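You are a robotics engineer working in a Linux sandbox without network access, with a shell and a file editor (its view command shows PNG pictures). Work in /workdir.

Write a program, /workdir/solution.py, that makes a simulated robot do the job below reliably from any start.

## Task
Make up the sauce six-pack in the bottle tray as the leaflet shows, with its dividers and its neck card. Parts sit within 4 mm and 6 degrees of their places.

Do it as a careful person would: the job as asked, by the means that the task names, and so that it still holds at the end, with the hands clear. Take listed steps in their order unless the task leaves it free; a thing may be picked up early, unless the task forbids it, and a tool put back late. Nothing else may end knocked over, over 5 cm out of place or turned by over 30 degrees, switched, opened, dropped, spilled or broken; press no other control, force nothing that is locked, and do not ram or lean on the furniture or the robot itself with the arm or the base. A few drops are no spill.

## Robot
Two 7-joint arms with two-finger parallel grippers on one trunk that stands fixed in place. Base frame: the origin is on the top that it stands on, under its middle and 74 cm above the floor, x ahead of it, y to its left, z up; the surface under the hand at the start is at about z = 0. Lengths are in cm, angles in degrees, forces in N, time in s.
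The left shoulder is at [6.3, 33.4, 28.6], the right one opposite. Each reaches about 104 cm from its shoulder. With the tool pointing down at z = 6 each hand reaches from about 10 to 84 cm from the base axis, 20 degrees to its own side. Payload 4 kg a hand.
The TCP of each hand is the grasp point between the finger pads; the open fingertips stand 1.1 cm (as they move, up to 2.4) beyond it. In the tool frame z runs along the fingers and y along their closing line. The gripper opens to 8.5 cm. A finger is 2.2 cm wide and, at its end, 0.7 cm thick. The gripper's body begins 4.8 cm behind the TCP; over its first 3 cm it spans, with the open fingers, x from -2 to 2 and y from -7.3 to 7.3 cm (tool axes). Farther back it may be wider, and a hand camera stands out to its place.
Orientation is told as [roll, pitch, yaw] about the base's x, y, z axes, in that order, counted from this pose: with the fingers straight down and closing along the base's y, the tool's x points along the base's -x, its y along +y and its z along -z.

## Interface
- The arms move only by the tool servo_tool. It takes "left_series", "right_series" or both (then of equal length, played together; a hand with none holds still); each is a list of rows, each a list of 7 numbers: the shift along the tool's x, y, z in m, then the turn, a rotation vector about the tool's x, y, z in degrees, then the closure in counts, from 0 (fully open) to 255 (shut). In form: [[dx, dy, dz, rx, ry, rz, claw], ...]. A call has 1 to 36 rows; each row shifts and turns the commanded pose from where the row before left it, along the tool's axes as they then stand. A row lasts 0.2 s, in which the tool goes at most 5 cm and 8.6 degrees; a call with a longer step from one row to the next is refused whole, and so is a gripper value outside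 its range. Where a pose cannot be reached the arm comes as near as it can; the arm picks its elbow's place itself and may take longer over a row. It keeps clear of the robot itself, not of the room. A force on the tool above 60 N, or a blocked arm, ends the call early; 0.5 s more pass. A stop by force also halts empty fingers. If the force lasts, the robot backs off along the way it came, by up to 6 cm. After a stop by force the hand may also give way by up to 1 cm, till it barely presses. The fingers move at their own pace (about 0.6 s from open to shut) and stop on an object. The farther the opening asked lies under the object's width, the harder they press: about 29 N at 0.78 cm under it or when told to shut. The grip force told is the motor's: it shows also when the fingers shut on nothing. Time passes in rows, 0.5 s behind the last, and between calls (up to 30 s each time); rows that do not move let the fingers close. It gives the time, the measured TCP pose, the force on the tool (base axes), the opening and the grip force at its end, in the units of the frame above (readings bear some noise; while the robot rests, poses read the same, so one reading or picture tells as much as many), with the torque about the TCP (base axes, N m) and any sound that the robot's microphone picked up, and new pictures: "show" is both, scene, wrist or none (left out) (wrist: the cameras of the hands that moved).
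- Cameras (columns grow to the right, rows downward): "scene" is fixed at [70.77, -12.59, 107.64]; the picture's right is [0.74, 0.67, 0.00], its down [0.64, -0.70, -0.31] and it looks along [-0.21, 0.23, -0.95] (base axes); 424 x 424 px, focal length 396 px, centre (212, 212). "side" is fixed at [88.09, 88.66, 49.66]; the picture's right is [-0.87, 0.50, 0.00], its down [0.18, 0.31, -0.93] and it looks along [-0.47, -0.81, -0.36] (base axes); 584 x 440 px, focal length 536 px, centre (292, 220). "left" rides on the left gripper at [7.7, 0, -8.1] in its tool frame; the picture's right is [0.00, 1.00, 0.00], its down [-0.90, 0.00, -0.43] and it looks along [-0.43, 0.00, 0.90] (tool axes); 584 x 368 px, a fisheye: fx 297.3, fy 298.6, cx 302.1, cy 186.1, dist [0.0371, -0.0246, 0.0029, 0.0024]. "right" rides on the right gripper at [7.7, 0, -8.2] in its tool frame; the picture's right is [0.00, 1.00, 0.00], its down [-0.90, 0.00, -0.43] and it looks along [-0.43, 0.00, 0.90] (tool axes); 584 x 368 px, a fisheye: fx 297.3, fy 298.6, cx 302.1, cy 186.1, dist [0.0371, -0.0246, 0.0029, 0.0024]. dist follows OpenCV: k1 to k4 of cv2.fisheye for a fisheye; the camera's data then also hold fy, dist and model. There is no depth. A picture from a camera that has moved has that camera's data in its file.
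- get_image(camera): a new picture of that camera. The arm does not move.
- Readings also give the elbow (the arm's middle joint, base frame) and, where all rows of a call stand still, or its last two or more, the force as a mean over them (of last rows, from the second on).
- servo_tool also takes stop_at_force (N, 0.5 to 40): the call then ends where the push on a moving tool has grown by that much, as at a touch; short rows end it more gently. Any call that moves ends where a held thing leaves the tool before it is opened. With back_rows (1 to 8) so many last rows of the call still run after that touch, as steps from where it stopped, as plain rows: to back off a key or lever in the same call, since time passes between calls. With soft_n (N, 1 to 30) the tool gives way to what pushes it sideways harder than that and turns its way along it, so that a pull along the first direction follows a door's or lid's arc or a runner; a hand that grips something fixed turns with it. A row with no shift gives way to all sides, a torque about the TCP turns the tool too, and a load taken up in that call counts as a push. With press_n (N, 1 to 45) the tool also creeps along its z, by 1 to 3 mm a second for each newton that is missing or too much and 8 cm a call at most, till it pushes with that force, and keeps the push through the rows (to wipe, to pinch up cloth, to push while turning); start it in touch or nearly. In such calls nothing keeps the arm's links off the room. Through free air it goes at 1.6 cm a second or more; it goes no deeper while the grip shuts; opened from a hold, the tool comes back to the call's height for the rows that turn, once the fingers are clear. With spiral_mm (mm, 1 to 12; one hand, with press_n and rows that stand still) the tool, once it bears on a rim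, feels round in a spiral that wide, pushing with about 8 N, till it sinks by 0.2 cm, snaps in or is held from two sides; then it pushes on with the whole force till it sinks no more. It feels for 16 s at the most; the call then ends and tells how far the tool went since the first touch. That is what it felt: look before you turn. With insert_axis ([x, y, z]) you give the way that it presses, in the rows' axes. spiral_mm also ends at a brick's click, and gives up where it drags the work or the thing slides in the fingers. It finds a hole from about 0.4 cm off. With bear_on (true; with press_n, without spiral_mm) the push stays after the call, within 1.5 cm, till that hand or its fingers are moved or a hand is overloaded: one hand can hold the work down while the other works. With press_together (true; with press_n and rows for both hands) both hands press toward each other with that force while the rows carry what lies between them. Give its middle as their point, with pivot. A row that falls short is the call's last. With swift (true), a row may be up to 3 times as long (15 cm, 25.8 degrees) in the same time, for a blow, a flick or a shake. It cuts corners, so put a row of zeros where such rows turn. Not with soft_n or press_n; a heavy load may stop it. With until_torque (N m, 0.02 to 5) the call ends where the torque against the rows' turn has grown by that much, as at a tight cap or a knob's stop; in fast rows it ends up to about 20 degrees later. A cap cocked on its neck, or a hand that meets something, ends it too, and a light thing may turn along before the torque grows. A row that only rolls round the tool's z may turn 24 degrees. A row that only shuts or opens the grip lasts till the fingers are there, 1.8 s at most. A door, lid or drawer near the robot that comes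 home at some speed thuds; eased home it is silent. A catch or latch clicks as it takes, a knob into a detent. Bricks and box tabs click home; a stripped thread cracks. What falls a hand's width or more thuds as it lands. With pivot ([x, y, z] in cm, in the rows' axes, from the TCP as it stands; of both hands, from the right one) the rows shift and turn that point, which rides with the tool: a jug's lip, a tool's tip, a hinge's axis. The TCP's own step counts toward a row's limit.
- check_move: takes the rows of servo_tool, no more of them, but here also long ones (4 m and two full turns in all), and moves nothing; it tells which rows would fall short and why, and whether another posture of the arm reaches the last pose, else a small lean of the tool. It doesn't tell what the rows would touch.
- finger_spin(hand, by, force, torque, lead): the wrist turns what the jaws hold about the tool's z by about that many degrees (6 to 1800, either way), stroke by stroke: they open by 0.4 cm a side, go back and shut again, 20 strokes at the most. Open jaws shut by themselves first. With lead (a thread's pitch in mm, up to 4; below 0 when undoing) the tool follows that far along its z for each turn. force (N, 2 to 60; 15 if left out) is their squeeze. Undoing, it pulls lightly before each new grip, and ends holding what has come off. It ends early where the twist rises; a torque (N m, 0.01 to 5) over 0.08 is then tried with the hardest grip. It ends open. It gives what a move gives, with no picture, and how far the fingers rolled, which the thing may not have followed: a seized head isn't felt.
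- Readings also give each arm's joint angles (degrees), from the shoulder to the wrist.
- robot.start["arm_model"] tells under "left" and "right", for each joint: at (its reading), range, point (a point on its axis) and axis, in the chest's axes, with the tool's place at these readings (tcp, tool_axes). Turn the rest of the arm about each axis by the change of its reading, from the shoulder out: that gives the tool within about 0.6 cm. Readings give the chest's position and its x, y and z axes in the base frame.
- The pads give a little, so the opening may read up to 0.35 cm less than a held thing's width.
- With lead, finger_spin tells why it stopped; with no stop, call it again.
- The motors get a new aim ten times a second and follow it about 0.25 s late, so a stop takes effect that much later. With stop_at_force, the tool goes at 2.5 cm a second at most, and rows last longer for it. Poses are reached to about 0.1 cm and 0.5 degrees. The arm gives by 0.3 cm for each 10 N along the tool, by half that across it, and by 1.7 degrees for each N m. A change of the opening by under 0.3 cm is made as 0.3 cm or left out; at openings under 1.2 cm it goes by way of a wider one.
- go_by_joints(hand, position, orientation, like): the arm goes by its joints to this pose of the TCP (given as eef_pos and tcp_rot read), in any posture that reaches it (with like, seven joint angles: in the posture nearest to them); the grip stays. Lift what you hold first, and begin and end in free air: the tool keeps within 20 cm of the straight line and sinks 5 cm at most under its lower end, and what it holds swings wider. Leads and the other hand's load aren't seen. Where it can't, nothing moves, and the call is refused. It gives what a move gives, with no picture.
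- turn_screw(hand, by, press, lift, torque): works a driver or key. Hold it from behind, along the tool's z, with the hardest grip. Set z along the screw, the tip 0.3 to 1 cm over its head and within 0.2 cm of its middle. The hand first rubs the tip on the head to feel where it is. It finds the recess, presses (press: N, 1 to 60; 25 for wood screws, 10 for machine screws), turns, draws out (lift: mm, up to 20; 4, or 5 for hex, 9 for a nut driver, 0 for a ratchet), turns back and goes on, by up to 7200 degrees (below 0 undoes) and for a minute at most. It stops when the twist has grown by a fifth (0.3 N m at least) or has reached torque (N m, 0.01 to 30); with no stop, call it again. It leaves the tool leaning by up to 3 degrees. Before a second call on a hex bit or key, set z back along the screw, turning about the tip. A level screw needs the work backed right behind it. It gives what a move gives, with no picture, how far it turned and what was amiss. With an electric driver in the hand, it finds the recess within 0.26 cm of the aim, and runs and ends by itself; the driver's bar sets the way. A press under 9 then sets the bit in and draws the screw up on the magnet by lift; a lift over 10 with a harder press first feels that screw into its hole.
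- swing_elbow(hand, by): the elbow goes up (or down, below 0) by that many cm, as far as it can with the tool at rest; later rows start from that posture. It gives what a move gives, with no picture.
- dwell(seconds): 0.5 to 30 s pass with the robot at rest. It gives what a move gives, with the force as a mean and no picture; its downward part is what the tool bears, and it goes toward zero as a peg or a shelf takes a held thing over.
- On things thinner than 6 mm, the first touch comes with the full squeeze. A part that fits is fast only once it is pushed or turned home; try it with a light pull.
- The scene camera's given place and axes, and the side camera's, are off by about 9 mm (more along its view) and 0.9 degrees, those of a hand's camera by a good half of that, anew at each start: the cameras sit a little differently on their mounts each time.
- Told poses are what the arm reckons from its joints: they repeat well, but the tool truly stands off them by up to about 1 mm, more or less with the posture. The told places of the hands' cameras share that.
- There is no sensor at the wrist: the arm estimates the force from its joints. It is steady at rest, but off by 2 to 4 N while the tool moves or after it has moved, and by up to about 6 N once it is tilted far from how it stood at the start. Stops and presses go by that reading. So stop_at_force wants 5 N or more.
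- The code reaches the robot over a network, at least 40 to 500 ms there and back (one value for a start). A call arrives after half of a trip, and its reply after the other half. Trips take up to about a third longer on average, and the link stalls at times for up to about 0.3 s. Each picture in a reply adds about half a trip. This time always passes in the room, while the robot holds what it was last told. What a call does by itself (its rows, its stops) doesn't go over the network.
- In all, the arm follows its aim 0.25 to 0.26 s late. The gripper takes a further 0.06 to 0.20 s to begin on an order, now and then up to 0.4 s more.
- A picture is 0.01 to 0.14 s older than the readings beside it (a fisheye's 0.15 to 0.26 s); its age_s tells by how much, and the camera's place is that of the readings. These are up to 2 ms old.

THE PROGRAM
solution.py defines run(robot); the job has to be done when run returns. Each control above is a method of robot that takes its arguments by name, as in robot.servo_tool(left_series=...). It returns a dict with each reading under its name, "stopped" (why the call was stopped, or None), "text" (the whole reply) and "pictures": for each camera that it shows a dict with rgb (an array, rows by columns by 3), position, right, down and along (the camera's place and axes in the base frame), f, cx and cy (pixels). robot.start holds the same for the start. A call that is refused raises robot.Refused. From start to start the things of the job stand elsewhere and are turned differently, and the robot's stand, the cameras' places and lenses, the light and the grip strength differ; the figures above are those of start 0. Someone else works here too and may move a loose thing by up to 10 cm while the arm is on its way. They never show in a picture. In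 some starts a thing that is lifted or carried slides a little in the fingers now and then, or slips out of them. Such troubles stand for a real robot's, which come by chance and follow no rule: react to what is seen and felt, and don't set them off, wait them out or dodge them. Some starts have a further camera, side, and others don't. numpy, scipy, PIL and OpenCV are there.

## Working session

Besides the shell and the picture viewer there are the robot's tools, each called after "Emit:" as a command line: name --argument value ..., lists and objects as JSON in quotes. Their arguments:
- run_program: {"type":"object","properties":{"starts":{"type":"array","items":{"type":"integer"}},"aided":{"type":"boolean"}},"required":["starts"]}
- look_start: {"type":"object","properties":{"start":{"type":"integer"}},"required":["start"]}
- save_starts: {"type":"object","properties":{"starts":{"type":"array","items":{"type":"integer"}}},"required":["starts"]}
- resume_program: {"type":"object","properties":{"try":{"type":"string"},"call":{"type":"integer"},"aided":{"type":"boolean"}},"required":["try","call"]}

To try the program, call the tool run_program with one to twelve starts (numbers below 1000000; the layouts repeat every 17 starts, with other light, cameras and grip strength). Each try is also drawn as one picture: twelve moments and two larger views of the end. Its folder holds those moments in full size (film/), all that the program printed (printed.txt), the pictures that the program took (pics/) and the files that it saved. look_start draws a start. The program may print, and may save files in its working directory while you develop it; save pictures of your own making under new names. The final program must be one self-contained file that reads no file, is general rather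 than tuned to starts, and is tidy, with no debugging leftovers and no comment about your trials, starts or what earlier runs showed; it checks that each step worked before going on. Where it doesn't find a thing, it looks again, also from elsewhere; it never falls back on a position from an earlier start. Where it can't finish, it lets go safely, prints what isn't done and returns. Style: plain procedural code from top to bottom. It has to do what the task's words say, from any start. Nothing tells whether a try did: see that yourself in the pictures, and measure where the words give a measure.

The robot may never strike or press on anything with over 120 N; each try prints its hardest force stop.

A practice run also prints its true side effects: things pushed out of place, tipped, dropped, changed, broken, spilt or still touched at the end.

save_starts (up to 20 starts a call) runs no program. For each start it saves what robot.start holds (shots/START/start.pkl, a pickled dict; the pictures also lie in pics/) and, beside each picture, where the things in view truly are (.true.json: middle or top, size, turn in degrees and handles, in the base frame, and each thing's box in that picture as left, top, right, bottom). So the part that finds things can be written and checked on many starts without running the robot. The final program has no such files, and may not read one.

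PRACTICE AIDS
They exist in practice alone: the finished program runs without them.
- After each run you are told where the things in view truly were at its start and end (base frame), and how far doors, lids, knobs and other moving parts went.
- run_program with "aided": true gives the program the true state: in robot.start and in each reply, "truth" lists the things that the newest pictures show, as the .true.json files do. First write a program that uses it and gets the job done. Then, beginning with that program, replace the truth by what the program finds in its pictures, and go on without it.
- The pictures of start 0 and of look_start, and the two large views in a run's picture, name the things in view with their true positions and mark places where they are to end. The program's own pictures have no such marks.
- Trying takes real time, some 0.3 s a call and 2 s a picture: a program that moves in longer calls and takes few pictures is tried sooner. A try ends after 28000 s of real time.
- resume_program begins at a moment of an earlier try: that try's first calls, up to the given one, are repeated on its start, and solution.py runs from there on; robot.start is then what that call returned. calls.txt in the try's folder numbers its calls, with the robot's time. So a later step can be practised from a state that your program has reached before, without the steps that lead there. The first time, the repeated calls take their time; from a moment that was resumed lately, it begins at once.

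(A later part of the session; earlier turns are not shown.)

```bash
cd /workdir && cat src/40_plan.py
```

```text
# ---------------------------------------------------------------- obstacles

def solids_of(thing):
    """The room that a thing takes up."""
    kind, T = thing["kind"], thing["pose"]
    if thing["lost"]:
        height, radius = (27, 35) if kind == "leaflet" else (14, 15)
        return [solid(upright(T, 0), (0, 0), (0, 0), (0, height), radius)]
    if kind in COLOURS:
        return [solid(T, (0, 0), (0, 0), (0, z), r) for z, r in ((8.6, BOTTLE_RADIUS), (BOTTLE_HEIGHT, CAP_RADIUS))]
    if kind in DIVIDER_HALF:
        half = DIVIDER_HALF[kind]
        return [solid(T, (-half, half), (-0.15, 0.15), (0, DIVIDER_HEIGHT))]
    if kind == "card":
        x, y, z = NECK_CARD
        return [solid(T, (-x, x), (-y, y), (0, 0.3)), solid(T, (-5, 5), (-0.15, 0.15), (0, z))]
    if kind == "tray":
        x, y, z = TRAY
        walls = [solid(T, (-x, x), sorted((s * y, s * (y - 0.3))), (0, z)) for s in (-1, 1)]
        walls += [solid(T, sorted((s * x, s * (x - 0.3))), (-y, y), (0, z)) for s in (-1, 1)]
        x, y, z = TRAY_FRAME
        return walls + [solid(T, (-x, x), (-y, y), (0, z))]
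    if kind == "rack":
        x, y, z = RACK
        sides = [-y, *(groove + s * PLY for groove in RACK_GROOVES for s in (-1, 1)), y]
        ribs = [solid(T, (-x, x), span, (-z, z)) for span in zip(sides[::2], sides[1::2])]
        return ribs + [solid(T, (-x, x), (-y, y), (-z, RACK_FLOOR))]
    board = T @ LEAFLET_BOARD
    return [solid(board, (-21.6, 21.6), (-0.3, 3), (-1, 8)), solid(board, (-22, 22), (-0.7, 3), (8, 31.3)),
            solid(T, (-21.6, 21.6), (-1, 10), (0, 13)), solid(T, (-21.6, 21.6), (-9, 0), (0, 1))]


def solids_except(job, *left_out):
    return [s for thing in job["things"] if not any(thing is t for t in left_out) for s in solids_of(thing)]


def outline_points(kind):
    """Points over the outside of a part, in its frame."""
    if kind in COLOURS:
        return lathe((BOTTLE_RADIUS, 0), (BOTTLE_RADIUS, 3.8), (BOTTLE_RADIUS, 7.7), (CAP_RADIUS, BOTTLE_HEIGHT))[::3]
    if kind == "card":
        x, y, _ = NECK_CARD
        return np.array([(a, b, 0) for a in np.linspace(-x, x, 8) for b in np.linspace(-y, y, 5)])
    half = DIVIDER_HALF[kind]
    return np.array([(a, 0, z) for a in np.linspace(-half, half, 9) for z in (0, 2.9, DIVIDER_HEIGHT)])


# ---------------------------------------------------------------- grips

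LIFT = 7.5
PARTED = 3.0
OVER_RACK = RACK[2] + 0.3
LEANS = (0, -10, 10, -20, 20, -30, 30, -40, 40, -48, 48)


def stands(part):
    return lean_of(part["pose"]) < 12


def is_perched(part):
    """Whether a fallen part is too high up to be resting on the table."""
    return centre_of(part)[2] > 3.2


def is_over_tray(job, part):
    return np.all(np.abs(carry(inv(job["tray"]["pose"]), centre_of(part))[:2]) < TRAY[:2])


def grip_at(spot, lean, widths, cost, beyond=0.9, roll=0, spin=0):
    """A tool pose in the frame of a part, with the part's width there and the openings that take and free it."""
    return {"tool": frame(*spot, roll=roll) @ frame(yaw=spin, pitch=lean) @ DOWN @ frame(z=-beyond), "cost": cost,
            **dict(zip(("width", "around", "release"), widths))}


@functools.lru_cache(None)
def usual_grips(kind):
    """The grips from above by which a part goes into the tray. The hand may lean along its pads."""
    if kind in COLOURS:
        return [grip_at((0, 0, 11.95), lean, (2.6, 5.0, 3.5), 0) for lean in LEANS]
    if kind == "card":
        return [grip_at((x, 0, NECK_CARD[2] - 0.7), lean, (PLY, 3.0, 1.2), 0.3 * abs(x), 1.2)
                for lean in LEANS for x in (0, -2.4, 2.4)]
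    return [grip_at((x, 0, DIVIDER_HEIGHT - 1.1), lean, (PLY, 2.6, 1.5), 0.3 * abs(x))
            for lean in LEANS for x in ((0, -4.8, 4.8) if kind == "long" else (-2.2, 2.2))]


@functools.lru_cache(None)
def rescue_grips(kind):
    """The grips for a part that has fallen over."""
    plate, sides = (PLY, 2.0, 2.0), (-1, 1)
    if kind in COLOURS:
        spans = [(5.8, (4.6, 7.0, 6.5), 0), (5.8, (4.6, 5.4, 5.4), 2), (2.5, (4.6, 5.6, 5.6), 3),
                 (12.0, (2.6, 3.4, 3.4), 20)]
        grips = [grip_at((0, 0, height), s * lean, widths, cost)
                 for height, widths, cost in spans for lean in (25, 45, 55, 70, 90, 115, 145) for s in sides]
    elif kind == "card":
        grips = [grip_at((x, -s * (NECK_CARD[1] - 0.2), 0.15), lean, plate, 1, 0.9, 90 * s)
                 for x in (-PITCH / 2, PITCH / 2) for s in sides for lean in (0, -30, 30)]
    else:
        body = DIVIDER_HALF[kind] - 0.9
        spans = [(7.4, 0.9, 0, 2), (7.2, 1.75, 0, 3), (6.4, 1.75, 0, 5)]
        spans += [(7.2, 1.2, s * lean, 4) for s in sides for lean in (25, 50)]
        grips = [grip_at((x, 0, DIVIDER_HEIGHT / 2), lean, (DIVIDER_HEIGHT, around, around), cost, beyond, 90 * s)
                 for x in (0, 1.6 - body, body - 1.6) for s in sides for around, beyond, lean, cost in spans]
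        grips += [grip_at((s * (body - 0.6), 0, z), s * lean, plate, 1)
                  for s in sides for z, lean in ((4.4, 65), (4.4, 90), (1.6, 90), (1.6, 125))]
        grips += [grip_at((s * x, 0, z), s * lean, plate, 2, 1.4)
                  for s in sides for x, z in ((body + 0.2, 4.4), (body - 0.7, 1.6)) for lean in (0, 20, 35, 50)]
        grips += [grip_at((x, 0, 0.8), lean, plate, 1) for x in (2 - body, body - 2) for lean in (150, 180, 210)]
    own = solids_of({"kind": kind, "pose": frame(), "lost": False})
    balls = [placed_balls(grip["tool"][None], hand_balls(grip["around"]))[0] for grip in grips]
    return [grip for grip, b in zip(grips, balls) if np.all(distance_to(own, b[:, :3], table=False) > b[:, 3])]


def drag_grips(part):
    """Ways to set the parted fingertips on a lying part, or beside a divider to push it.

    On a divider the pads lie across its slots, in which they would wedge.
    """
    parted, tips, leans = (PARTED,) * 3, finger_reach(PARTED) + 0.2, (0, -15, 15)
    if part["kind"] in COLOURS:
        return [grip_at((0, 0, 4), s * (90 + lean), parted, 0, tips + 2.05) for s in (-1, 1) for lean in leans]
    end, side = DIVIDER_HALF[part["kind"]], DIVIDER_HEIGHT / 2
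    top = centre_of(part)[2] + 0.15 + 2.2 * norm(part["pose"][:2, 1])
    spots = [((end + gap, y, 0), spin, 0) for y in (0, -1, 1) for gap, spin in ((1.7, 0), (2.9, 90))]
    spots += [((0, side + 1.7, 0), 90, 0), ((0, side + 2.9, 0), 0, 0)]
    if is_perched(part):
        spots = [((end + 2.9, y, OVER_RACK), 90, abs(y)) for y in (0, -0.6, 0.6, -1.2, 1.2)]
    spots += [((x, 0, top), spin, 30) for x in (0, 2.5) for spin in (0, 50, -50)]
    return [{**grip_at(spot, lean, parted, cost, tips + 0.02 * abs(lean), 0, spin + half_turn),
             "hovers": spot[2] == OVER_RACK}
            for spot, spin, cost in spots for lean in leans for half_turn in (0, 180)]


def drag_frame(part):
    """The frame of those grips: a bottle's own, or one on the table under the middle of a divider."""
    return part["pose"] if part["kind"] in COLOURS else frame(*centre_of(part)[:2], 0, yaw_of(part["pose"]))


def grips_for(part):
    kind = part["kind"]
    if stands(part):
        return usual_grips(kind)
    return rescue_grips(kind) + (usual_grips(kind) if kind not in COLOURS or lean_of(part["pose"]) < 45 else [])


def likenesses(kind, T):
    """The turns that leave a part at a pose looking the same. A fallen bottle's first one has y level."""
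    if kind not in COLOURS:
        return [frame(), frame(yaw=180)]
    first, step = (0, 30) if lean_of(T) < 1 else (np.degrees(np.arctan2(T[2, 1], T[2, 0])), 15)
    return [frame(yaw=first + yaw) for yaw in range(0, 360, step)]


def options(job, hand, part, T, grips, opening, height=LIFT, other=None):
    """Ways to reach a part at the pose T, each with the joint angles from which the hand goes in."""
    other = rest_posture(job, other_hand(hand)) if other is None else other
    found = []
    for width, wide in sorted({(grip["width"], grip[opening]) for grip in grips}):
        room = surroundings(job, hand, wide, solids_except(job, part), other=other)
        pairs = [(grip, turn) for turn in likenesses(part["kind"], T) for grip in grips
                 if (grip["width"], grip[opening]) == (width, wide)]
        goals = np.array([T @ turn @ grip["tool"] for grip, turn in pairs])
        shut = np.flatnonzero(ball_room(room["solids"], placed_balls(goals, hand_balls(width))) > 0)
        tilt = 180 - lean_of(goals)
        awkward = (tilt / 28) ** 2 + 0.25 * (tilt > 3) + 4 * np.abs(goals[:, 2, 1])
        q, index, cost = strokes(room, goals[shut], height)
        found += [{"hand": hand, "q": angles, "grip": pairs[i][0], "turn": pairs[i][1], "cost": c + awkward[i]}
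                  for angles, i, c in zip(q, shut[index], cost)]
    return found


def tool_at(pose, way):
    return pose @ way["turn"] @ way["grip"]["tool"]


def grips_in(ways):
    return list({id(way["grip"]): way["grip"] for way in ways}.values())


def pairings(job, part, place, takes, puts):
    """Transfers made of a way to take a part and a way to put it with the same grip, best first."""
    plans = []
    for grip in grips_in(puts):
        firsts, seconds = ([way for way in ways if way["grip"] is grip] for ways in (takes, puts))
        if not firsts:
            continue
        hand = firsts[0]["hand"]
        q, r = (np.array([way["q"] for way in ways]) for ways in (firsts, seconds))
        cost = np.add.outer(*[[way["cost"] for way in ways] for ways in (firsts, seconds)]) + grip["cost"]
        cost += 0.15 * travel(joints(job, hand), q)[:, None] + 0.4 * travel(q[:, None], r) + (hand != job["busy"])
        for i in np.argsort(cost.min(1))[:3]:
            plans.append({"part": part, "hand": hand, "grip": grip, "place": place, "cost": cost[i].min(),
                          "take": firsts[i], "put": seconds[cost[i].argmin()], "onward": None})
    return sorted(plans, key=lambda plan: plan["cost"])


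def burden(plan):
    """The points of a held part in the tool frame, and the direction there that has to stay upright."""
    into = inv(plan["grip"]["tool"])
    level = stands(plan["part"]) and lean_of(plan["place"]) < 1
    return {"load": carry(into, outline_points(plan["part"]["kind"])), "keep": into[:3, 2] if level else None}


def cheapest(plans):
    return min(filter(None, plans), key=lambda plan: plan["cost"], default=None)


def first_passable(job, plans):
    """The best of some plans that has a free way to its part, and from there to its place."""
    for plan in sorted(plans, key=lambda plan: plan["cost"])[:6]:
        hand, grip, held = plan["hand"], plan["grip"], burden(plan)
        other = rest_posture(job, other_hand(hand))
        empty = surroundings(job, hand, grip["around"], solids_except(job), other=other)
        laden = surroundings(job, hand, grip["width"], solids_except(job, plan["part"]), held["load"], other)
        if (route(empty, joints(job, hand), plan["take"]["q"])
                and route(laden, plan["take"]["q"], plan["put"]["q"], held["keep"])):
            return plan
    return None


def ways_to_take(job, part):
    return {hand: options(job, hand, part, part["pose"], grips_for(part), "around") for hand in HANDS}


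def plan_direct(job, part, takes, place):
    """A transfer by one arm."""
    plans = []
    for hand in HANDS:
        puts = options(job, hand, part, place, grips_in(takes[hand]), "release")
        plans += pairings(job, part, place, takes[hand], puts)
    return first_passable(job, plans)


def gets_away(job, plan, catch):
    """Whether the hand that holds a part out can draw back and go to rest once the other has taken it."""
    giver = plan["hand"]
    holding, _ = track(job["arms"][catch["hand"]], catch["q"][None], tool_at(plan["place"], catch)[None], 6)
    room = surroundings(job, giver, plan["grip"]["around"], solids_except(job, plan["part"]), other=holding[0])
    back = tool_at(plan["place"], plan["put"]) @ frame(z=-LIFT)
    q, reached = track(room["arm"], plan["put"]["q"][None], back[None], 6)
    return reached[0] and clearance(room, q)[0] > 0 and route(room, q[0], rest_posture(job, giver))


def plan_handover(job, part, takes, place):
    """A transfer in which one hand holds a fallen part out, so that the other can take it by its top."""
    spots = np.array(list(itertools.product((40, 30, 50, 60), (0, -15, 15, -30, 30), (13, 20, 30, 40))), float)
    spots = spots[distance_to(solids_except(job, part), spots, table=False) > 10]
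    spots = spots[np.argsort(norm((spots - (40, 0, 0)) * (1, 1, 1.5)))]
    puts = {hand: options(job, hand, part, place, usual_grips(part["kind"]), "release") for hand in HANDS}
    givers = [hand for hand in HANDS if takes[hand] and puts[other_hand(hand)]]
    for spot, yaw, giver in itertools.product(spots[:30], (0, 40, -40), givers):
        taker = other_hand(giver)
        pose = frame(*spot, yaw, roll=45 if giver == "left" else -45)
        offers = options(job, giver, part, pose, grips_in(takes[giver]), "around", 0)
        for plan in pairings(job, part, pose, takes[giver], offers)[:8:2]:
            catches = options(job, taker, part, pose, grips_in(puts[taker]), "around", other=plan["put"]["q"])
            onward = pairings(job, part, place, [way for way in catches if way["cost"] < 9], puts[taker])
            onward = first_passable(job, [rest for rest in onward[:6] if gets_away(job, plan, rest["take"])])
            if onward and first_passable(job, [plan]):
                return {**plan, "onward": onward}
    return None


def free_spots(job, part):
    """Bare places on the table where a part can be set down, the handiest first."""
    spots = np.array([(x, y, 1.0) for x in range(0, 80, 5) for y in range(-60, 61, 5)])
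    gaps = distance_to(solids_except(job, part) + job["fixed"], spots, table=False)
    reach = norm(outline_points(part["kind"])[:, :2]).max()
    good = (gaps > max(reach + 2, 7)) & (inside_edge(job["edge"], spots) > reach + 3)
    cost = norm(spots - centre_of(part)) + 0.5 * norm(spots - job["tray"]["pose"][:3, 3]) - 4 * np.minimum(gaps, 14)
    chosen = []
    for spot in spots[good][np.argsort(cost[good])]:
        if all(norm(spot - other) > 9 for other in chosen):
            chosen.append(spot)
    return [frame(x, y, 0, yaw_of(job["tray"]["pose"])) for x, y, _ in chosen]


def lying(kind, yaw):
    """The pose of a bottle or divider that lies on the table with its middle over the origin."""
    attitude = frame(z=BOTTLE_RADIUS, pitch=-90) if kind in COLOURS else frame(z=0.15, roll=90)
    return frame(yaw=yaw) @ attitude @ frame(*-middle_of(kind))


def detours_for(job, part, takes, place, detours):
    """Transfers to free spots from which a part gets on to its place."""
    kind, pose = part["kind"], part["pose"]
    spots = free_spots(job, part)[:10]
    rests = [(spot, 0) for spot in spots if kind not in DIVIDER_HALF or lean_of(pose) < 75]
    if detours > 1 and kind != "card" and not stands(part):
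        rests += [(spot @ lying(kind, yaw), int(kind in COLOURS)) for spot in spots[:5] for yaw in (0, 90, 180, 270)]
    for rest, further in rests:
        plan = plan_direct(job, part, takes, rest)
        part["pose"] = rest
        rest_of_way = plan and plan_for(job, part, place, further)
        part["pose"] = pose
        if rest_of_way:
            yield {**plan, "cost": plan["cost"] + rest_of_way["cost"] + 2}


def plan_for(job, part, place, detours=2):
    """The next transfer on a part's way to a place: straight there, by both hands or by way of a free spot."""
    takes = ways_to_take(job, part)
    if not any(takes.values()):
        return None
    plan = plan_direct(job, part, takes, place)
    if not plan and part["kind"] not in COLOURS and not stands(part):
        plan = plan_handover(job, part, takes, place)
    if detours and (not plan or plan["cost"] > 20):
        plan = cheapest([plan, *itertools.islice(detours_for(job, part, takes, place, detours), 2 * detours - 1)])
    return plan


def plan_clearing(job, part):
    """A transfer that moves away a loose part which keeps the hands from another."""
    neighbours = [thing for thing in loose_parts(job) if thing is not part and thing["kind"] not in DIVIDER_HALF]
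    for neighbour in sorted(neighbours, key=lambda thing: norm(centre_of(thing) - centre_of(part))):
        takes = ways_to_take(job, neighbour) if norm(centre_of(neighbour) - centre_of(part)) < 16 else None
        for spot in free_spots(job, neighbour)[:10] if takes else []:
            plan = norm(spot[:3, 3] - centre_of(part)) > 20 and plan_direct(job, neighbour, takes, spot)
            if plan:
                return plan
    return None


def drag_shifts(job, part):
    """The shifts that are open to a fallen part, and how much room it gains with each.

    A perched divider is only slid along until an end stands out, with its middle still over the rack.
    """
    lengths, step = ((2, 3.5), 180) if is_perched(part) else ((3, 6, 10, 16), 10)
    yaws = yaw_of(drag_frame(part)) + np.arange(0, 360, step)
    shifts = np.array([length * frame(yaw=yaw)[:3, 0] for length in lengths for yaw in yaws])
    points = shifts[:, None, None] * np.linspace(0, 1, 11)[:, None, None]
    points = points + carry(part["pose"], outline_points(part["kind"]))
    whole_tray = solid(job["tray"]["pose"], *[(-half, half) for half in TRAY])
    gaps = distance_to([whole_tray, *solids_except(job, part), *job["fixed"]], points, table=False)
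    freedom = np.minimum(gaps, 5).mean(2) + np.minimum(gaps, 3).min(2)
    good = gaps.min((1, 2)) > min(gaps[0, 0].min(), 0.5) - (0.1 if part["kind"] in COLOURS else 0.4)
    good &= inside_edge(job["edge"], points[:, -1]).min(1) > 2
    if is_perched(part):
        good &= np.abs(carry(inv(job["rack"]["pose"]), centre_of(part) + shifts)[:, 0]) < RACK[0]
    return list(zip(shifts[good], (freedom[:, -1] - freedom[:, 0] - 0.05 * norm(shifts))[good]))


def drags_for(job, part):
    """The slides over the table that a hand can give a lying part, the most useful first."""
    T, shifts, plans = drag_frame(part), drag_shifts(job, part), []
    for hand in HANDS:
        ways = options(job, hand, part, T, drag_grips(part), "around")
        if not ways:
            continue
        room = surroundings(job, hand, PARTED, solids_except(job, part), other=rest_posture(job, other_hand(hand)))
        starts, goals = np.array([way["q"] for way in ways]), np.array([tool_at(T, way) for way in ways])
        costs = np.array([way["cost"] + way["grip"]["cost"] for way in ways])
        inward = (centre_of(part) - goals[:, :3, 3] - finger_reach(PARTED) * goals[:, :3, 2]) * (1, 1, 0)
        for shift, gain in shifts:
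            suited = np.flatnonzero((norm(inward) < 3.5) | (inward @ shift > 0.95 * norm(inward) * norm(shift)))
            suited = suited[np.argsort(costs[suited])[:40]]
            q, cost = starts[suited], costs[suited]
            for share in np.linspace(0, 1, 6) if len(suited) else []:
                q, reached = track(room["arm"], q, frame(*share * shift) @ goals[suited])
                cost[~reached | (clearance(room, q) < 0.1) | (joint_room(room["arm"], q).min(1) < 0.05)] = np.inf
            if np.isfinite(cost).any():
                way = ways[suited[cost.argmin()]]
                plans.append({"part": part, "hand": hand, "grip": way["grip"], "take": way, "put": None,
                              "shift": shift, "gain": gain, "cost": 0.03 * cost.min() - gain})
    return sorted(plans, key=lambda plan: plan["cost"])


def dragged(job, part, shift):
    """The pose of a part after a slide. A divider falls flat where there is room for that."""
    if part["kind"] in DIVIDER_HALF:
        flat = frame(*shift) @ drag_frame(part) @ lying(part["kind"], 0)
        if distance_to(solids_except(job, part), carry(flat, outline_points(part["kind"])), table=False).min() > 0:
            return flat
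    return frame(*shift) @ part["pose"]


def plan_drag(job, part):
    """A slide that brings a lying part to where it can be gripped, or at least into the open."""
    fallen = not stands(part) and (part["kind"] in DIVIDER_HALF or part["kind"] in COLOURS and not is_perched(part))
    if not fallen or is_over_tray(job, part) or not job["drags"]:
        return None
    plans, pose = drags_for(job, part), part["pose"]
    for plan in plans[:80]:
        part["pose"] = dragged(job, part, plan["shift"])
        takes = sum(ways_to_take(job, part).values(), [])
        part["pose"] = pose
        if sum(way["cost"] + way["grip"]["cost"] < 10 for way in takes) > 3:
            return plan
    return next((plan for plan in plans if plan["gain"] > 0.1), None)


def places(job):
    return [(kind, job["tray"]["pose"] @ frame(*offset)) for kind, offset in STEPS]


def sits_at(thing, kind, place):
    off = inv(place) @ thing["pose"]
    square = lean_of(off) < 6 and (kind in COLOURS or abs(off[1, 0]) < 0.1)
    return thing["kind"] == kind and not thing["lost"] and norm(off[:3, 3]) < 0.55 and square


def open_steps(job):
    return [step for step in places(job) if not any(sits_at(thing, *step) for thing in job["things"])]


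def is_seated(job, thing):
    return any(sits_at(thing, *step) for step in places(job))


def loose_parts(job):
    return [thing for thing in job["things"]
            if thing["kind"] not in ("tray", "rack", "leaflet") and not is_seated(job, thing)]


def plan_step(job, kind, place):
    """The next move toward a step of the leaflet. What has fallen on the tray, or fallen over, comes first."""
    parts = [part for part in loose_parts(job) if part["kind"] == kind]
    chosen = [part for part in parts if is_over_tray(job, part)] or parts
    plans = list(filter(None, (plan_for(job, part, place) for part in chosen)))
    handy = [plan for plan in plans if plan["cost"] < 28]
    plan = (cheapest(plan for plan in handy if not stands(plan["part"])) or cheapest(handy)
            or next(filter(None, (plan_drag(job, part) for part in chosen)), None) or cheapest(plans)
            or next(filter(None, (plan_clearing(job, part) for part in chosen)), None))
    if not plan:
        for part in parts:
            part["lost"] = True
        raise Trouble(f"no arm can bring the {NAMES[kind]} to its place")
    return plan


# ---------------------------------------------------------------- going and looking

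CAMERA = frame(7.7, 0, -8.15)
CAMERA_SIGHT = frame(pitch=-16.5)[:3, 2]


def way_to(job, hand, q, solids, load=None, keep=None):
    return route(surroundings(job, hand, opening_of(job, hand), solids, load), joints(job, hand), q, keep)


def go(job, hand, q, solids, load=None, keep=None):
    """Bring an arm to a posture through free air."""
    for _ in range(2):
        way = way_to(job, hand, q, solids, load, keep)
        if way is None:
            raise Trouble(f"the {hand} arm finds no free way")
        stopped = follow(job, hand, way)
        if stopped != "another posture":
            break
    if stopped:
        raise Trouble(f"the {hand} arm did not arrive ({stopped})")


def make_way(job, hand):
    """Put the other arm to rest, so that this one can work. If this one is in its way, it goes to rest first."""
    other, solids = other_hand(hand), solids_except(job)
    rest = rest_posture(job, other)
    if np.abs(joints(job, other) - rest).max() > np.radians(15):
        if hand not in job["held"] and not way_to(job, other, rest, solids):
            go(job, hand, rest_posture(job, hand), solids)
        go(job, other, rest, solids)
    job["busy"] = hand


def robot_balls(job, camera):
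    """Balls round all of the robot that a camera may see."""
    balls = [(0, 0, 1.5, 7), (0, 0, 7, 7), *[(-0.22 * z, 0, 11 + z, 6) for z in range(0, 72, 6)]]
    for hand, arm in job["arms"].items():
        tool, points, _ = forward(arm, joints(job, hand)[None])
        fingers = [(0, s * (opening_of(job, hand) / 2 + 0.5), z, 1.6) for s in (-1, 1) for z in (1, -1, -3)]
        body = [(0, 0, -z, r) for z, r in ((3, 8), (12, 10), (22, 5), (31, 5.5))]
        balls += [*[(*arm["point"][0, :2], z, 5.5) for z in (4, 11, 18)], *link_balls(points)[0],
                  *placed_balls(tool, np.array(fingers if hand == camera else body, float))[0]]
    return balls


def view_of(job, camera, picture):
    return make_view(picture, job["mounts"].setdefault(camera, np.zeros(6)), robot_balls(job, camera))


def look(job, camera):
    if camera in HANDS:
        time.sleep(PICTURE_AGE)
    return view_of(job, camera, job["robot"].get_image(camera=camera)["pictures"][camera])


def look_round(job, hand, target, distances, count, solids, leans=(0, 15, -15)):
    """Views of a target through a hand's camera, from as different sides as the arm reaches."""
    goals, costs = [], []
    for distance, yaw, lean in itertools.product(distances, range(0, 360, 30), leans):
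        goals.append(frame(*target, yaw, lean) @ DOWN @ frame(*(-distance * CAMERA_SIGHT)) @ inv(CAMERA))
        costs.append(((lean - leans[0]) / 20) ** 2 + abs(distance - distances[0]) / 8)
    q, index, cost = strokes(surroundings(job, hand, opening_of(job, hand), solids), goals, 0, least=1.5)
    cost, sides = cost + np.array(costs)[index], np.array(goals)[index, :3, 0]
    views = []
    for _ in range(count + 2 if len(q) else 0):
        i = np.argmin(cost + 0.5 * travel(joints(job, hand), q))
        cost += 3 * np.maximum(sides @ sides[i], 0) ** 2
        if way_to(job, hand, q[i], solids):
            go(job, hand, q[i], solids)
            views.append(look(job, hand))
        if len(views) == count:
            break
    return views


def look_aside(job, hand):
    """A view from beside the hand's place, where the faces of a divider under it show. The hand stays there."""
    solids = solids_except(job)
    room = surroundings(job, hand, opening_of(job, hand), solids)
    goals = np.array([raised(job["aim"][hand] @ frame(y=y), z) for z in (2, 6, 11) for y in (9, -9, 6, -6)])
    q, reached = track(room["arm"], np.tile(joints(job, hand), (len(goals), 1)), goals, 6)
    for posture in q[reached & (joint_room(room["arm"], q).min(1) > 0.05) & (clearance(room, q) > 1.5)]:
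        if way_to(job, hand, posture, solids):
            go(job, hand, posture, solids)
            return [look(job, hand)]
    return []
```

```bash
cd /workdir && cat src/45_find.py
```

```text
# ---------------------------------------------------------------- finding things

SURVEYS = [{"left": [(52, 48), (15, 52)], "right": [(50, 12), (20, 12), (50, -25), (18, -25)]},
           {"right": [(35, -50), (65, -5), (-3, -17)], "left": [(35, 30), (65, 28), (-3, 17), (30, 68)]}]
UNSURVEYED = [solid(frame(), (-200, 200), (-200, 200), (0, 28))]
IN_RACK = doubt(1, 0.2, 0, 3, 0, 0.7)
IN_TRAY = doubt(0.15, 0.15, 0, 0, 0, 0.5)
UPSIDE_DOWN = frame(z=DIVIDER_HEIGHT, roll=180)


def is_level(T):
    return min(lean_of(T), abs(lean_of(T) - 90)) < 0.1


def loose_doubt(kind, T):
    return doubt(0.7, 0.7, 0.7, 6, 6, 6, about=inv(T) @ frame(*carry(T, middle_of(kind))))


def doubt_of(kind, T):
    """How a thing at a pose may be off: only along what it rests on where it is level, else in any way."""
    if kind in DIVIDER_HALF and lean_of(T) < 0.1:
        return doubt(1, 0.5, 0, 3, 0, 2)
    if is_level(T):
        return doubt(2, 2, 0, 0, 0, 10, about=inv(T) @ frame(*carry(T, middle_of(kind))))
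    return loose_doubt(kind, T)


def scenes(job, views, *left_out):
    """The views, set against all things whose places are known."""
    things = [thing for thing in job["things"] if not thing["lost"] and not any(thing is t for t in left_out)]
    return [in_scene(view, things, job["edge"]) for view in views]


def fitted(views, kind, pose, spread=None, reaches=(18, 12, 7, 4, 2)):
    """A thing fitted to the pictures from a rough pose, with the count and share of its outline that agrees."""
    thing = {"kind": kind, "pose": pose, "lost": False}
    fit(views, [thing], [doubt_of(kind, pose) if spread is None else spread], reaches)
    return thing, *agreement(views, thing)


def straightened(T):
    """A divider that leans a little is taken as upright: under its top or, if it plainly leans, over its foot."""
    anchor = carry(T, (0, 0, DIVIDER_HEIGHT - 1.1 if lean_of(T) < 4 else 0))
    return frame(*anchor[:2], T[2, 3], yaw_of(T)) if lean_of(T) < 10 and abs(T[2, 0]) < 0.03 else T


def fixed_views(job):
    return [look(job, camera) for camera in job["mounts"] if camera not in HANDS]


def survey_views(job, targets):
    """Views from high above the table, ending with both arms at rest."""
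    views = []
    for hand in targets:
        for x, y in targets[hand]:
            views += look_round(job, hand, (x, y, 0), (52,), 1, UNSURVEYED, leans=(10, 0, -10, 20))
        go(job, hand, rest_posture(job, hand), UNSURVEYED)
    return views + fixed_views(job)


def vacant(job, space):
    """The columns of a space that are over the table and hold no known thing."""
    spots = space["cells"][:, :, 0] + (0, 0, 0.3)
    corners = [np.concatenate(SHAPES[thing["kind"]]) for thing in job["things"]]
    taken = [solid(thing["pose"], *zip(c.min(0), c.max(0))) for thing, c in zip(job["things"], corners)]
    return (inside_edge(job["edge"], spots) > 0) & (distance_to(taken + job["fixed"], spots, table=False) > 0.5)


def find_standing(job, views, space, kind, count, least):
    """Add the things of a kind that stand on the table. Returns whether there are enough of them."""
    yaws = [0] if kind in COLOURS else range(0, 180, 6)
    found = search(space, kind, [frame(yaw=yaw) for yaw in yaws], count, vacant(job, space))
    fits = [fitted(views, kind, pose) for score, pose in found if score > least]
    things = [thing for thing, agreeing, _ in fits if agreeing > 10]
    job["things"] += things
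    return len(things) == count


def find_leaflet(job, views, space):
    """The leaflet's stand looks much the same from behind, so several guesses are tried on its edges."""
    guesses, allowed = [], vacant(job, space)
    for first in range(0, 360, 30):
        guesses += search(space, "leaflet", [frame(yaw=first + yaw) for yaw in range(0, 30, 6)], 2, allowed)
    facing = [(score, pose) for score, pose in guesses if carry(inv(pose), job["tray"]["pose"][:3, 3])[1] < 0]
    fits = [fitted(views, "leaflet", pose, doubt(4, 4, 0, 0, 0, 10), (24, 12, 5, 2))
            for _, pose in sorted(facing, key=lambda guess: -guess[0])[:6]]
    fits = [entry for entry in fits if entry[1] > 40 and entry[2] > 0.5]
    if fits:
        job["things"].append(max(fits, key=lambda entry: entry[1])[0])
    return bool(fits)


def grooves(job):
    return [job["rack"]["pose"] @ frame(0, y, RACK_FLOOR) for y in RACK_GROOVES]


def find_dividers(job, views):
    """Tell which groove of the rack holds the long divider."""
    fits = [{kind: fitted(views, kind, groove, IN_RACK, (4, 2)) for kind in DIVIDER_HALF} for groove in grooves(job)]
    longest = max(fits, key=lambda groove: np.prod(groove["long"][1:]) - np.prod(groove["short"][1:]))
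    found = [groove["long" if groove is longest else "short"] for groove in fits]
    job["things"] += [{**thing, "pose": upright(thing["pose"], RACK_FLOOR)} for thing, _, _ in found]
    return all(share > 0.3 for _, _, share in found)


def find_things(job, views):
    """List what stands on the table. Returns the kinds of things that are missing."""
    job["things"] = []
    job["edge"] = table_edge_in(views)
    if not find_standing(job, views, tally(scenes(job, views), ROOM[0], (*ROOM[1][:2], 9)), "tray", 1, 0.35):
        return ["tray"]
    job["tray"] = job["things"][-1]
    job["tray_views"] = list(views)
    fit_cameras(job, (14, 8, 4, 2))
    space = tally(scenes(job, views, job["tray"]), *ROOM)
    missing = [] if find_leaflet(job, views, space) else ["leaflet"]
    missing += [] if find_standing(job, views, space, "card", 1, 0.4) else ["card"]
    against_the_rest = scenes(job, views)
    missing += [colour for colour in COLOURS if not find_standing(job, against_the_rest, space, colour, 2, 0.22)]
    if not find_standing(job, views, space, "rack", 1, 0.13):
        return missing + ["rack"]
    job["rack"] = job["things"][-1]
    return missing + ([] if find_dividers(job, views) else ["short"])


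def fit_cameras(job, reaches):
    """Find out how the cameras sit on their mounts, from all views of the tray."""
    tray = job["tray"]
    fit(job["tray_views"], [tray], [doubt_of("tray", tray["pose"])], reaches, list(job["mounts"].values()))


def survey(job):
    """Look over the table until everything is found, then at the tray from close by with each hand."""
    views = [view_of(job, camera, picture) for camera, picture in job["robot"].start["pictures"].items()]
    for hand in HANDS:
        if job["aim"][hand][2, 3] < 33:
            slide_to(job, hand, raised(job["aim"][hand], 33 - job["aim"][hand][2, 3]))
    for targets in SURVEYS:
        views += survey_views(job, targets)
        missing = find_things(job, views)
        if not missing:
            break
    if missing:
        raise Trouble("not found: " + ", ".join(NAMES[kind] for kind in missing))
    for hand in sorted(HANDS, key=lambda hand: -norm(job["arms"][hand]["point"][0] - centre_of(job["rack"]))):
        make_way(job, hand)
        job["tray_views"] += look_round(job, hand, centre_of(job["tray"]), (26, 32, 40), 4, solids_except(job))
    fit_cameras(job, (8, 4, 2, 2))
    if agreement(job["tray_views"], job["tray"])[1] < 0.5:
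        raise Trouble("the tray does not look as it should")


# ---------------------------------------------------------------- finding things again

def is_gone(job, thing, views):
    """Whether pictures show the background where a thing should be. In the tray a divider is partly as brown as it."""
    support, against = evidence(scenes(job, views, thing), thing)
    if thing["kind"] in DIVIDER_HALF and is_seated(job, thing):
        return against > 6 + 2 * support
    return against > (5 if thing["kind"] in DIVIDER_HALF else 2) + (0.03 if thing["kind"] == "tray" else 0.4) * support


def movables(job):
    return loose_parts(job) + [thing for thing in job["things"] if thing["kind"] == "leaflet"]


def fittings(job):
    """The tray and, until bottles hide them, the dividers in it."""
    seated = [thing for thing in job["things"] if is_seated(job, thing)]
    return [job["tray"]] + (seated if all(thing["kind"] in DIVIDER_HALF for thing in seated) else [])


def notice_moved(job, views, things):
    """Mark those of some things as lost that are gone from their places. Returns whether anything is lost."""
    for thing in things:
        thing["lost"] = thing["lost"] or is_gone(job, thing, views)
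    return any(thing["lost"] for thing in job["things"])


def merit(views, thing, share, penalty=3):
    """How well a fitted thing, with that share of its outline on edges, accounts for what is unexplained."""
    support, against = evidence(views, thing)
    return (support - penalty * against) * (1 + share)


def likelihood_of_rest(job, thing, T):
    """Near 1 for a pose in which a thing rests on the table or on others, less where it floats or is sunk into them."""
    if thing["kind"] == "leaflet":
        return 1
    solids = solids_except(job, thing, *[other for other in job["things"] if other["lost"]])
    gap = distance_to(solids, carry(T, outline_points(thing["kind"]))).min()
    return 1 / (1 + max(abs(gap) - 0.4, 0) ** 2)


def refit(job, thing, views, reaches):
    """Bring a thing's pose up to date. Returns whether its outline is there.

    Dividers and neck card look much the same when moved along their length, so several such places are tried.
    """
    views, kind = scenes(job, views, thing), thing["kind"]
    shifts = sorted(np.linspace(-PITCH, PITCH, 9), key=abs) if kind in (*DIVIDER_HALF, "card") else [0]
    fits = [fitted(views, kind, thing["pose"] @ frame(x), reaches=reaches) for x in shifts]
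    found, agreeing, share = max(fits, key=lambda entry: merit(views, entry[0], entry[2]))
    if agreeing < 12 or share < 0.45 or likelihood_of_rest(job, thing, found["pose"]) < 0.7:
        return False
    thing["pose"] = straightened(found["pose"]) if kind in DIVIDER_HALF else found["pose"]
    return True


def refit_all(job, views, left_out=None):
    for thing in movables(job):
        if thing is not left_out and not thing["lost"] and not is_gone(job, thing, views):
            refit(job, thing, views, (8, 4, 2))


def guesses_for(job, thing, space):
    """Poses in which a lost thing may be, each with its doubt and its credit."""
    kind = thing["kind"]
    seats = [place for other, place in places(job) if other == kind or {kind, other} <= set(COLOURS)]
    guesses = [(place, IN_TRAY, 1.0) for place in seats]
    families = [[frame(yaw=yaw) for yaw in range(0, 1 if kind in COLOURS else 360, 6)]]
    if kind in COLOURS or kind in DIVIDER_HALF:
        families.append([lying(kind, yaw) for yaw in range(0, 360, 6)])
    if kind in DIVIDER_HALF:
        guesses += [(groove @ frame(x), IN_RACK, 1.0) for groove in grooves(job) for x in (0, -2.5, 2.5)]
        families += [raised(rests, RACK[2]) for rests in families]
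    level = [pose for rests in families for _, pose in search(space, kind, rests, 2)]
    free = [] if kind == "leaflet" else [pose for seed in range(3) for _, pose in search_freely(space, kind, seed)]
    if kind in DIVIDER_HALF:
        level += [pose @ UPSIDE_DOWN for pose in level if lean_of(pose) > 1]
        free += [pose @ UPSIDE_DOWN for pose in free] + level
    return (guesses + [(pose, doubt_of(kind, pose), 0.97) for pose in level]
            + [(pose, loose_doubt(kind, pose), 0.88) for pose in free])


def appraised(job, thing, views, pose, spread, credit):
    """A guess fitted to the views, and how much of what is unexplained in them it accounts for."""
    kind = thing["kind"]
    if evidence(views, {"kind": kind, "pose": pose})[0] < 3:
        return 0, pose
    found, agreeing, share = fitted(views, kind, pose, spread, (12, 7, 4, 2))
    shaded = kind in DIVIDER_HALF and spread is IN_TRAY
    if agreeing <= 15 or share < (0.25 if shaded else 0.4):
        return 0, pose
    if spread is not IN_TRAY:
        credit *= likelihood_of_rest(job, thing, found["pose"])
    return credit * merit(views, found, share, 1.5 if shaded else 3), found["pose"]


def locate(job, thing, views, low, high):
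    """Search a box for a lost thing, by what the known things leave unexplained. Returns whether it is found."""
    kind, views = thing["kind"], scenes(job, views)
    fits = [appraised(job, thing, views, *guess) for guess in guesses_for(job, thing, tally(views, low, high))]
    for _ in range(2):
        fits.sort(key=lambda entry: -entry[0])
        fits += [appraised(job, thing, views, pose, loose_doubt(kind, pose), 0.88)
                 for _, pose in fits[:5] if lean_of(pose) > 10 and not is_level(pose)]
    worth, pose = max(fits, key=lambda entry: entry[0], default=(0, None))
    if worth > 8:
        thing.update(lost=False, pose=straightened(pose) if kind in DIVIDER_HALF else pose)
    return worth > 8


def views_near(job, target):
    """Views of a spot from all sides, by the working hand or else by the other."""
    views = []
    for hand in (job["busy"], other_hand(job["busy"])):
        if len(views) < 3:
            make_way(job, hand)
            views += look_round(job, hand, target, (38, 46), 4, solids_except(job), leans=(-12, 0, 15))
    return views + fixed_views(job)


def find_again(job, thing):
    """Look for a lost thing near its last place, then all over the table, and see what it has pushed."""
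    near = centre_of(thing) * (1, 1, 0)
    views = views_near(job, near + (0, 0, 3))
    refit_all(job, views)
    notice_moved(job, views, movables(job) + fittings(job))
    reach = 40 if thing["kind"] == "leaflet" else 28
    if not locate(job, thing, views, near - (reach, reach, 0), near + (reach, reach, reach)):
        go(job, job["busy"], rest_posture(job, job["busy"]), solids_except(job))
        views += survey_views(job, SURVEYS[0])
        notice_moved(job, views, movables(job))
        if not locate(job, thing, views, *ROOM):
            raise Trouble(f"the {NAMES[thing['kind']]} is not to be found")
    refit_all(job, views, thing)
    thing["just found"] = True
```

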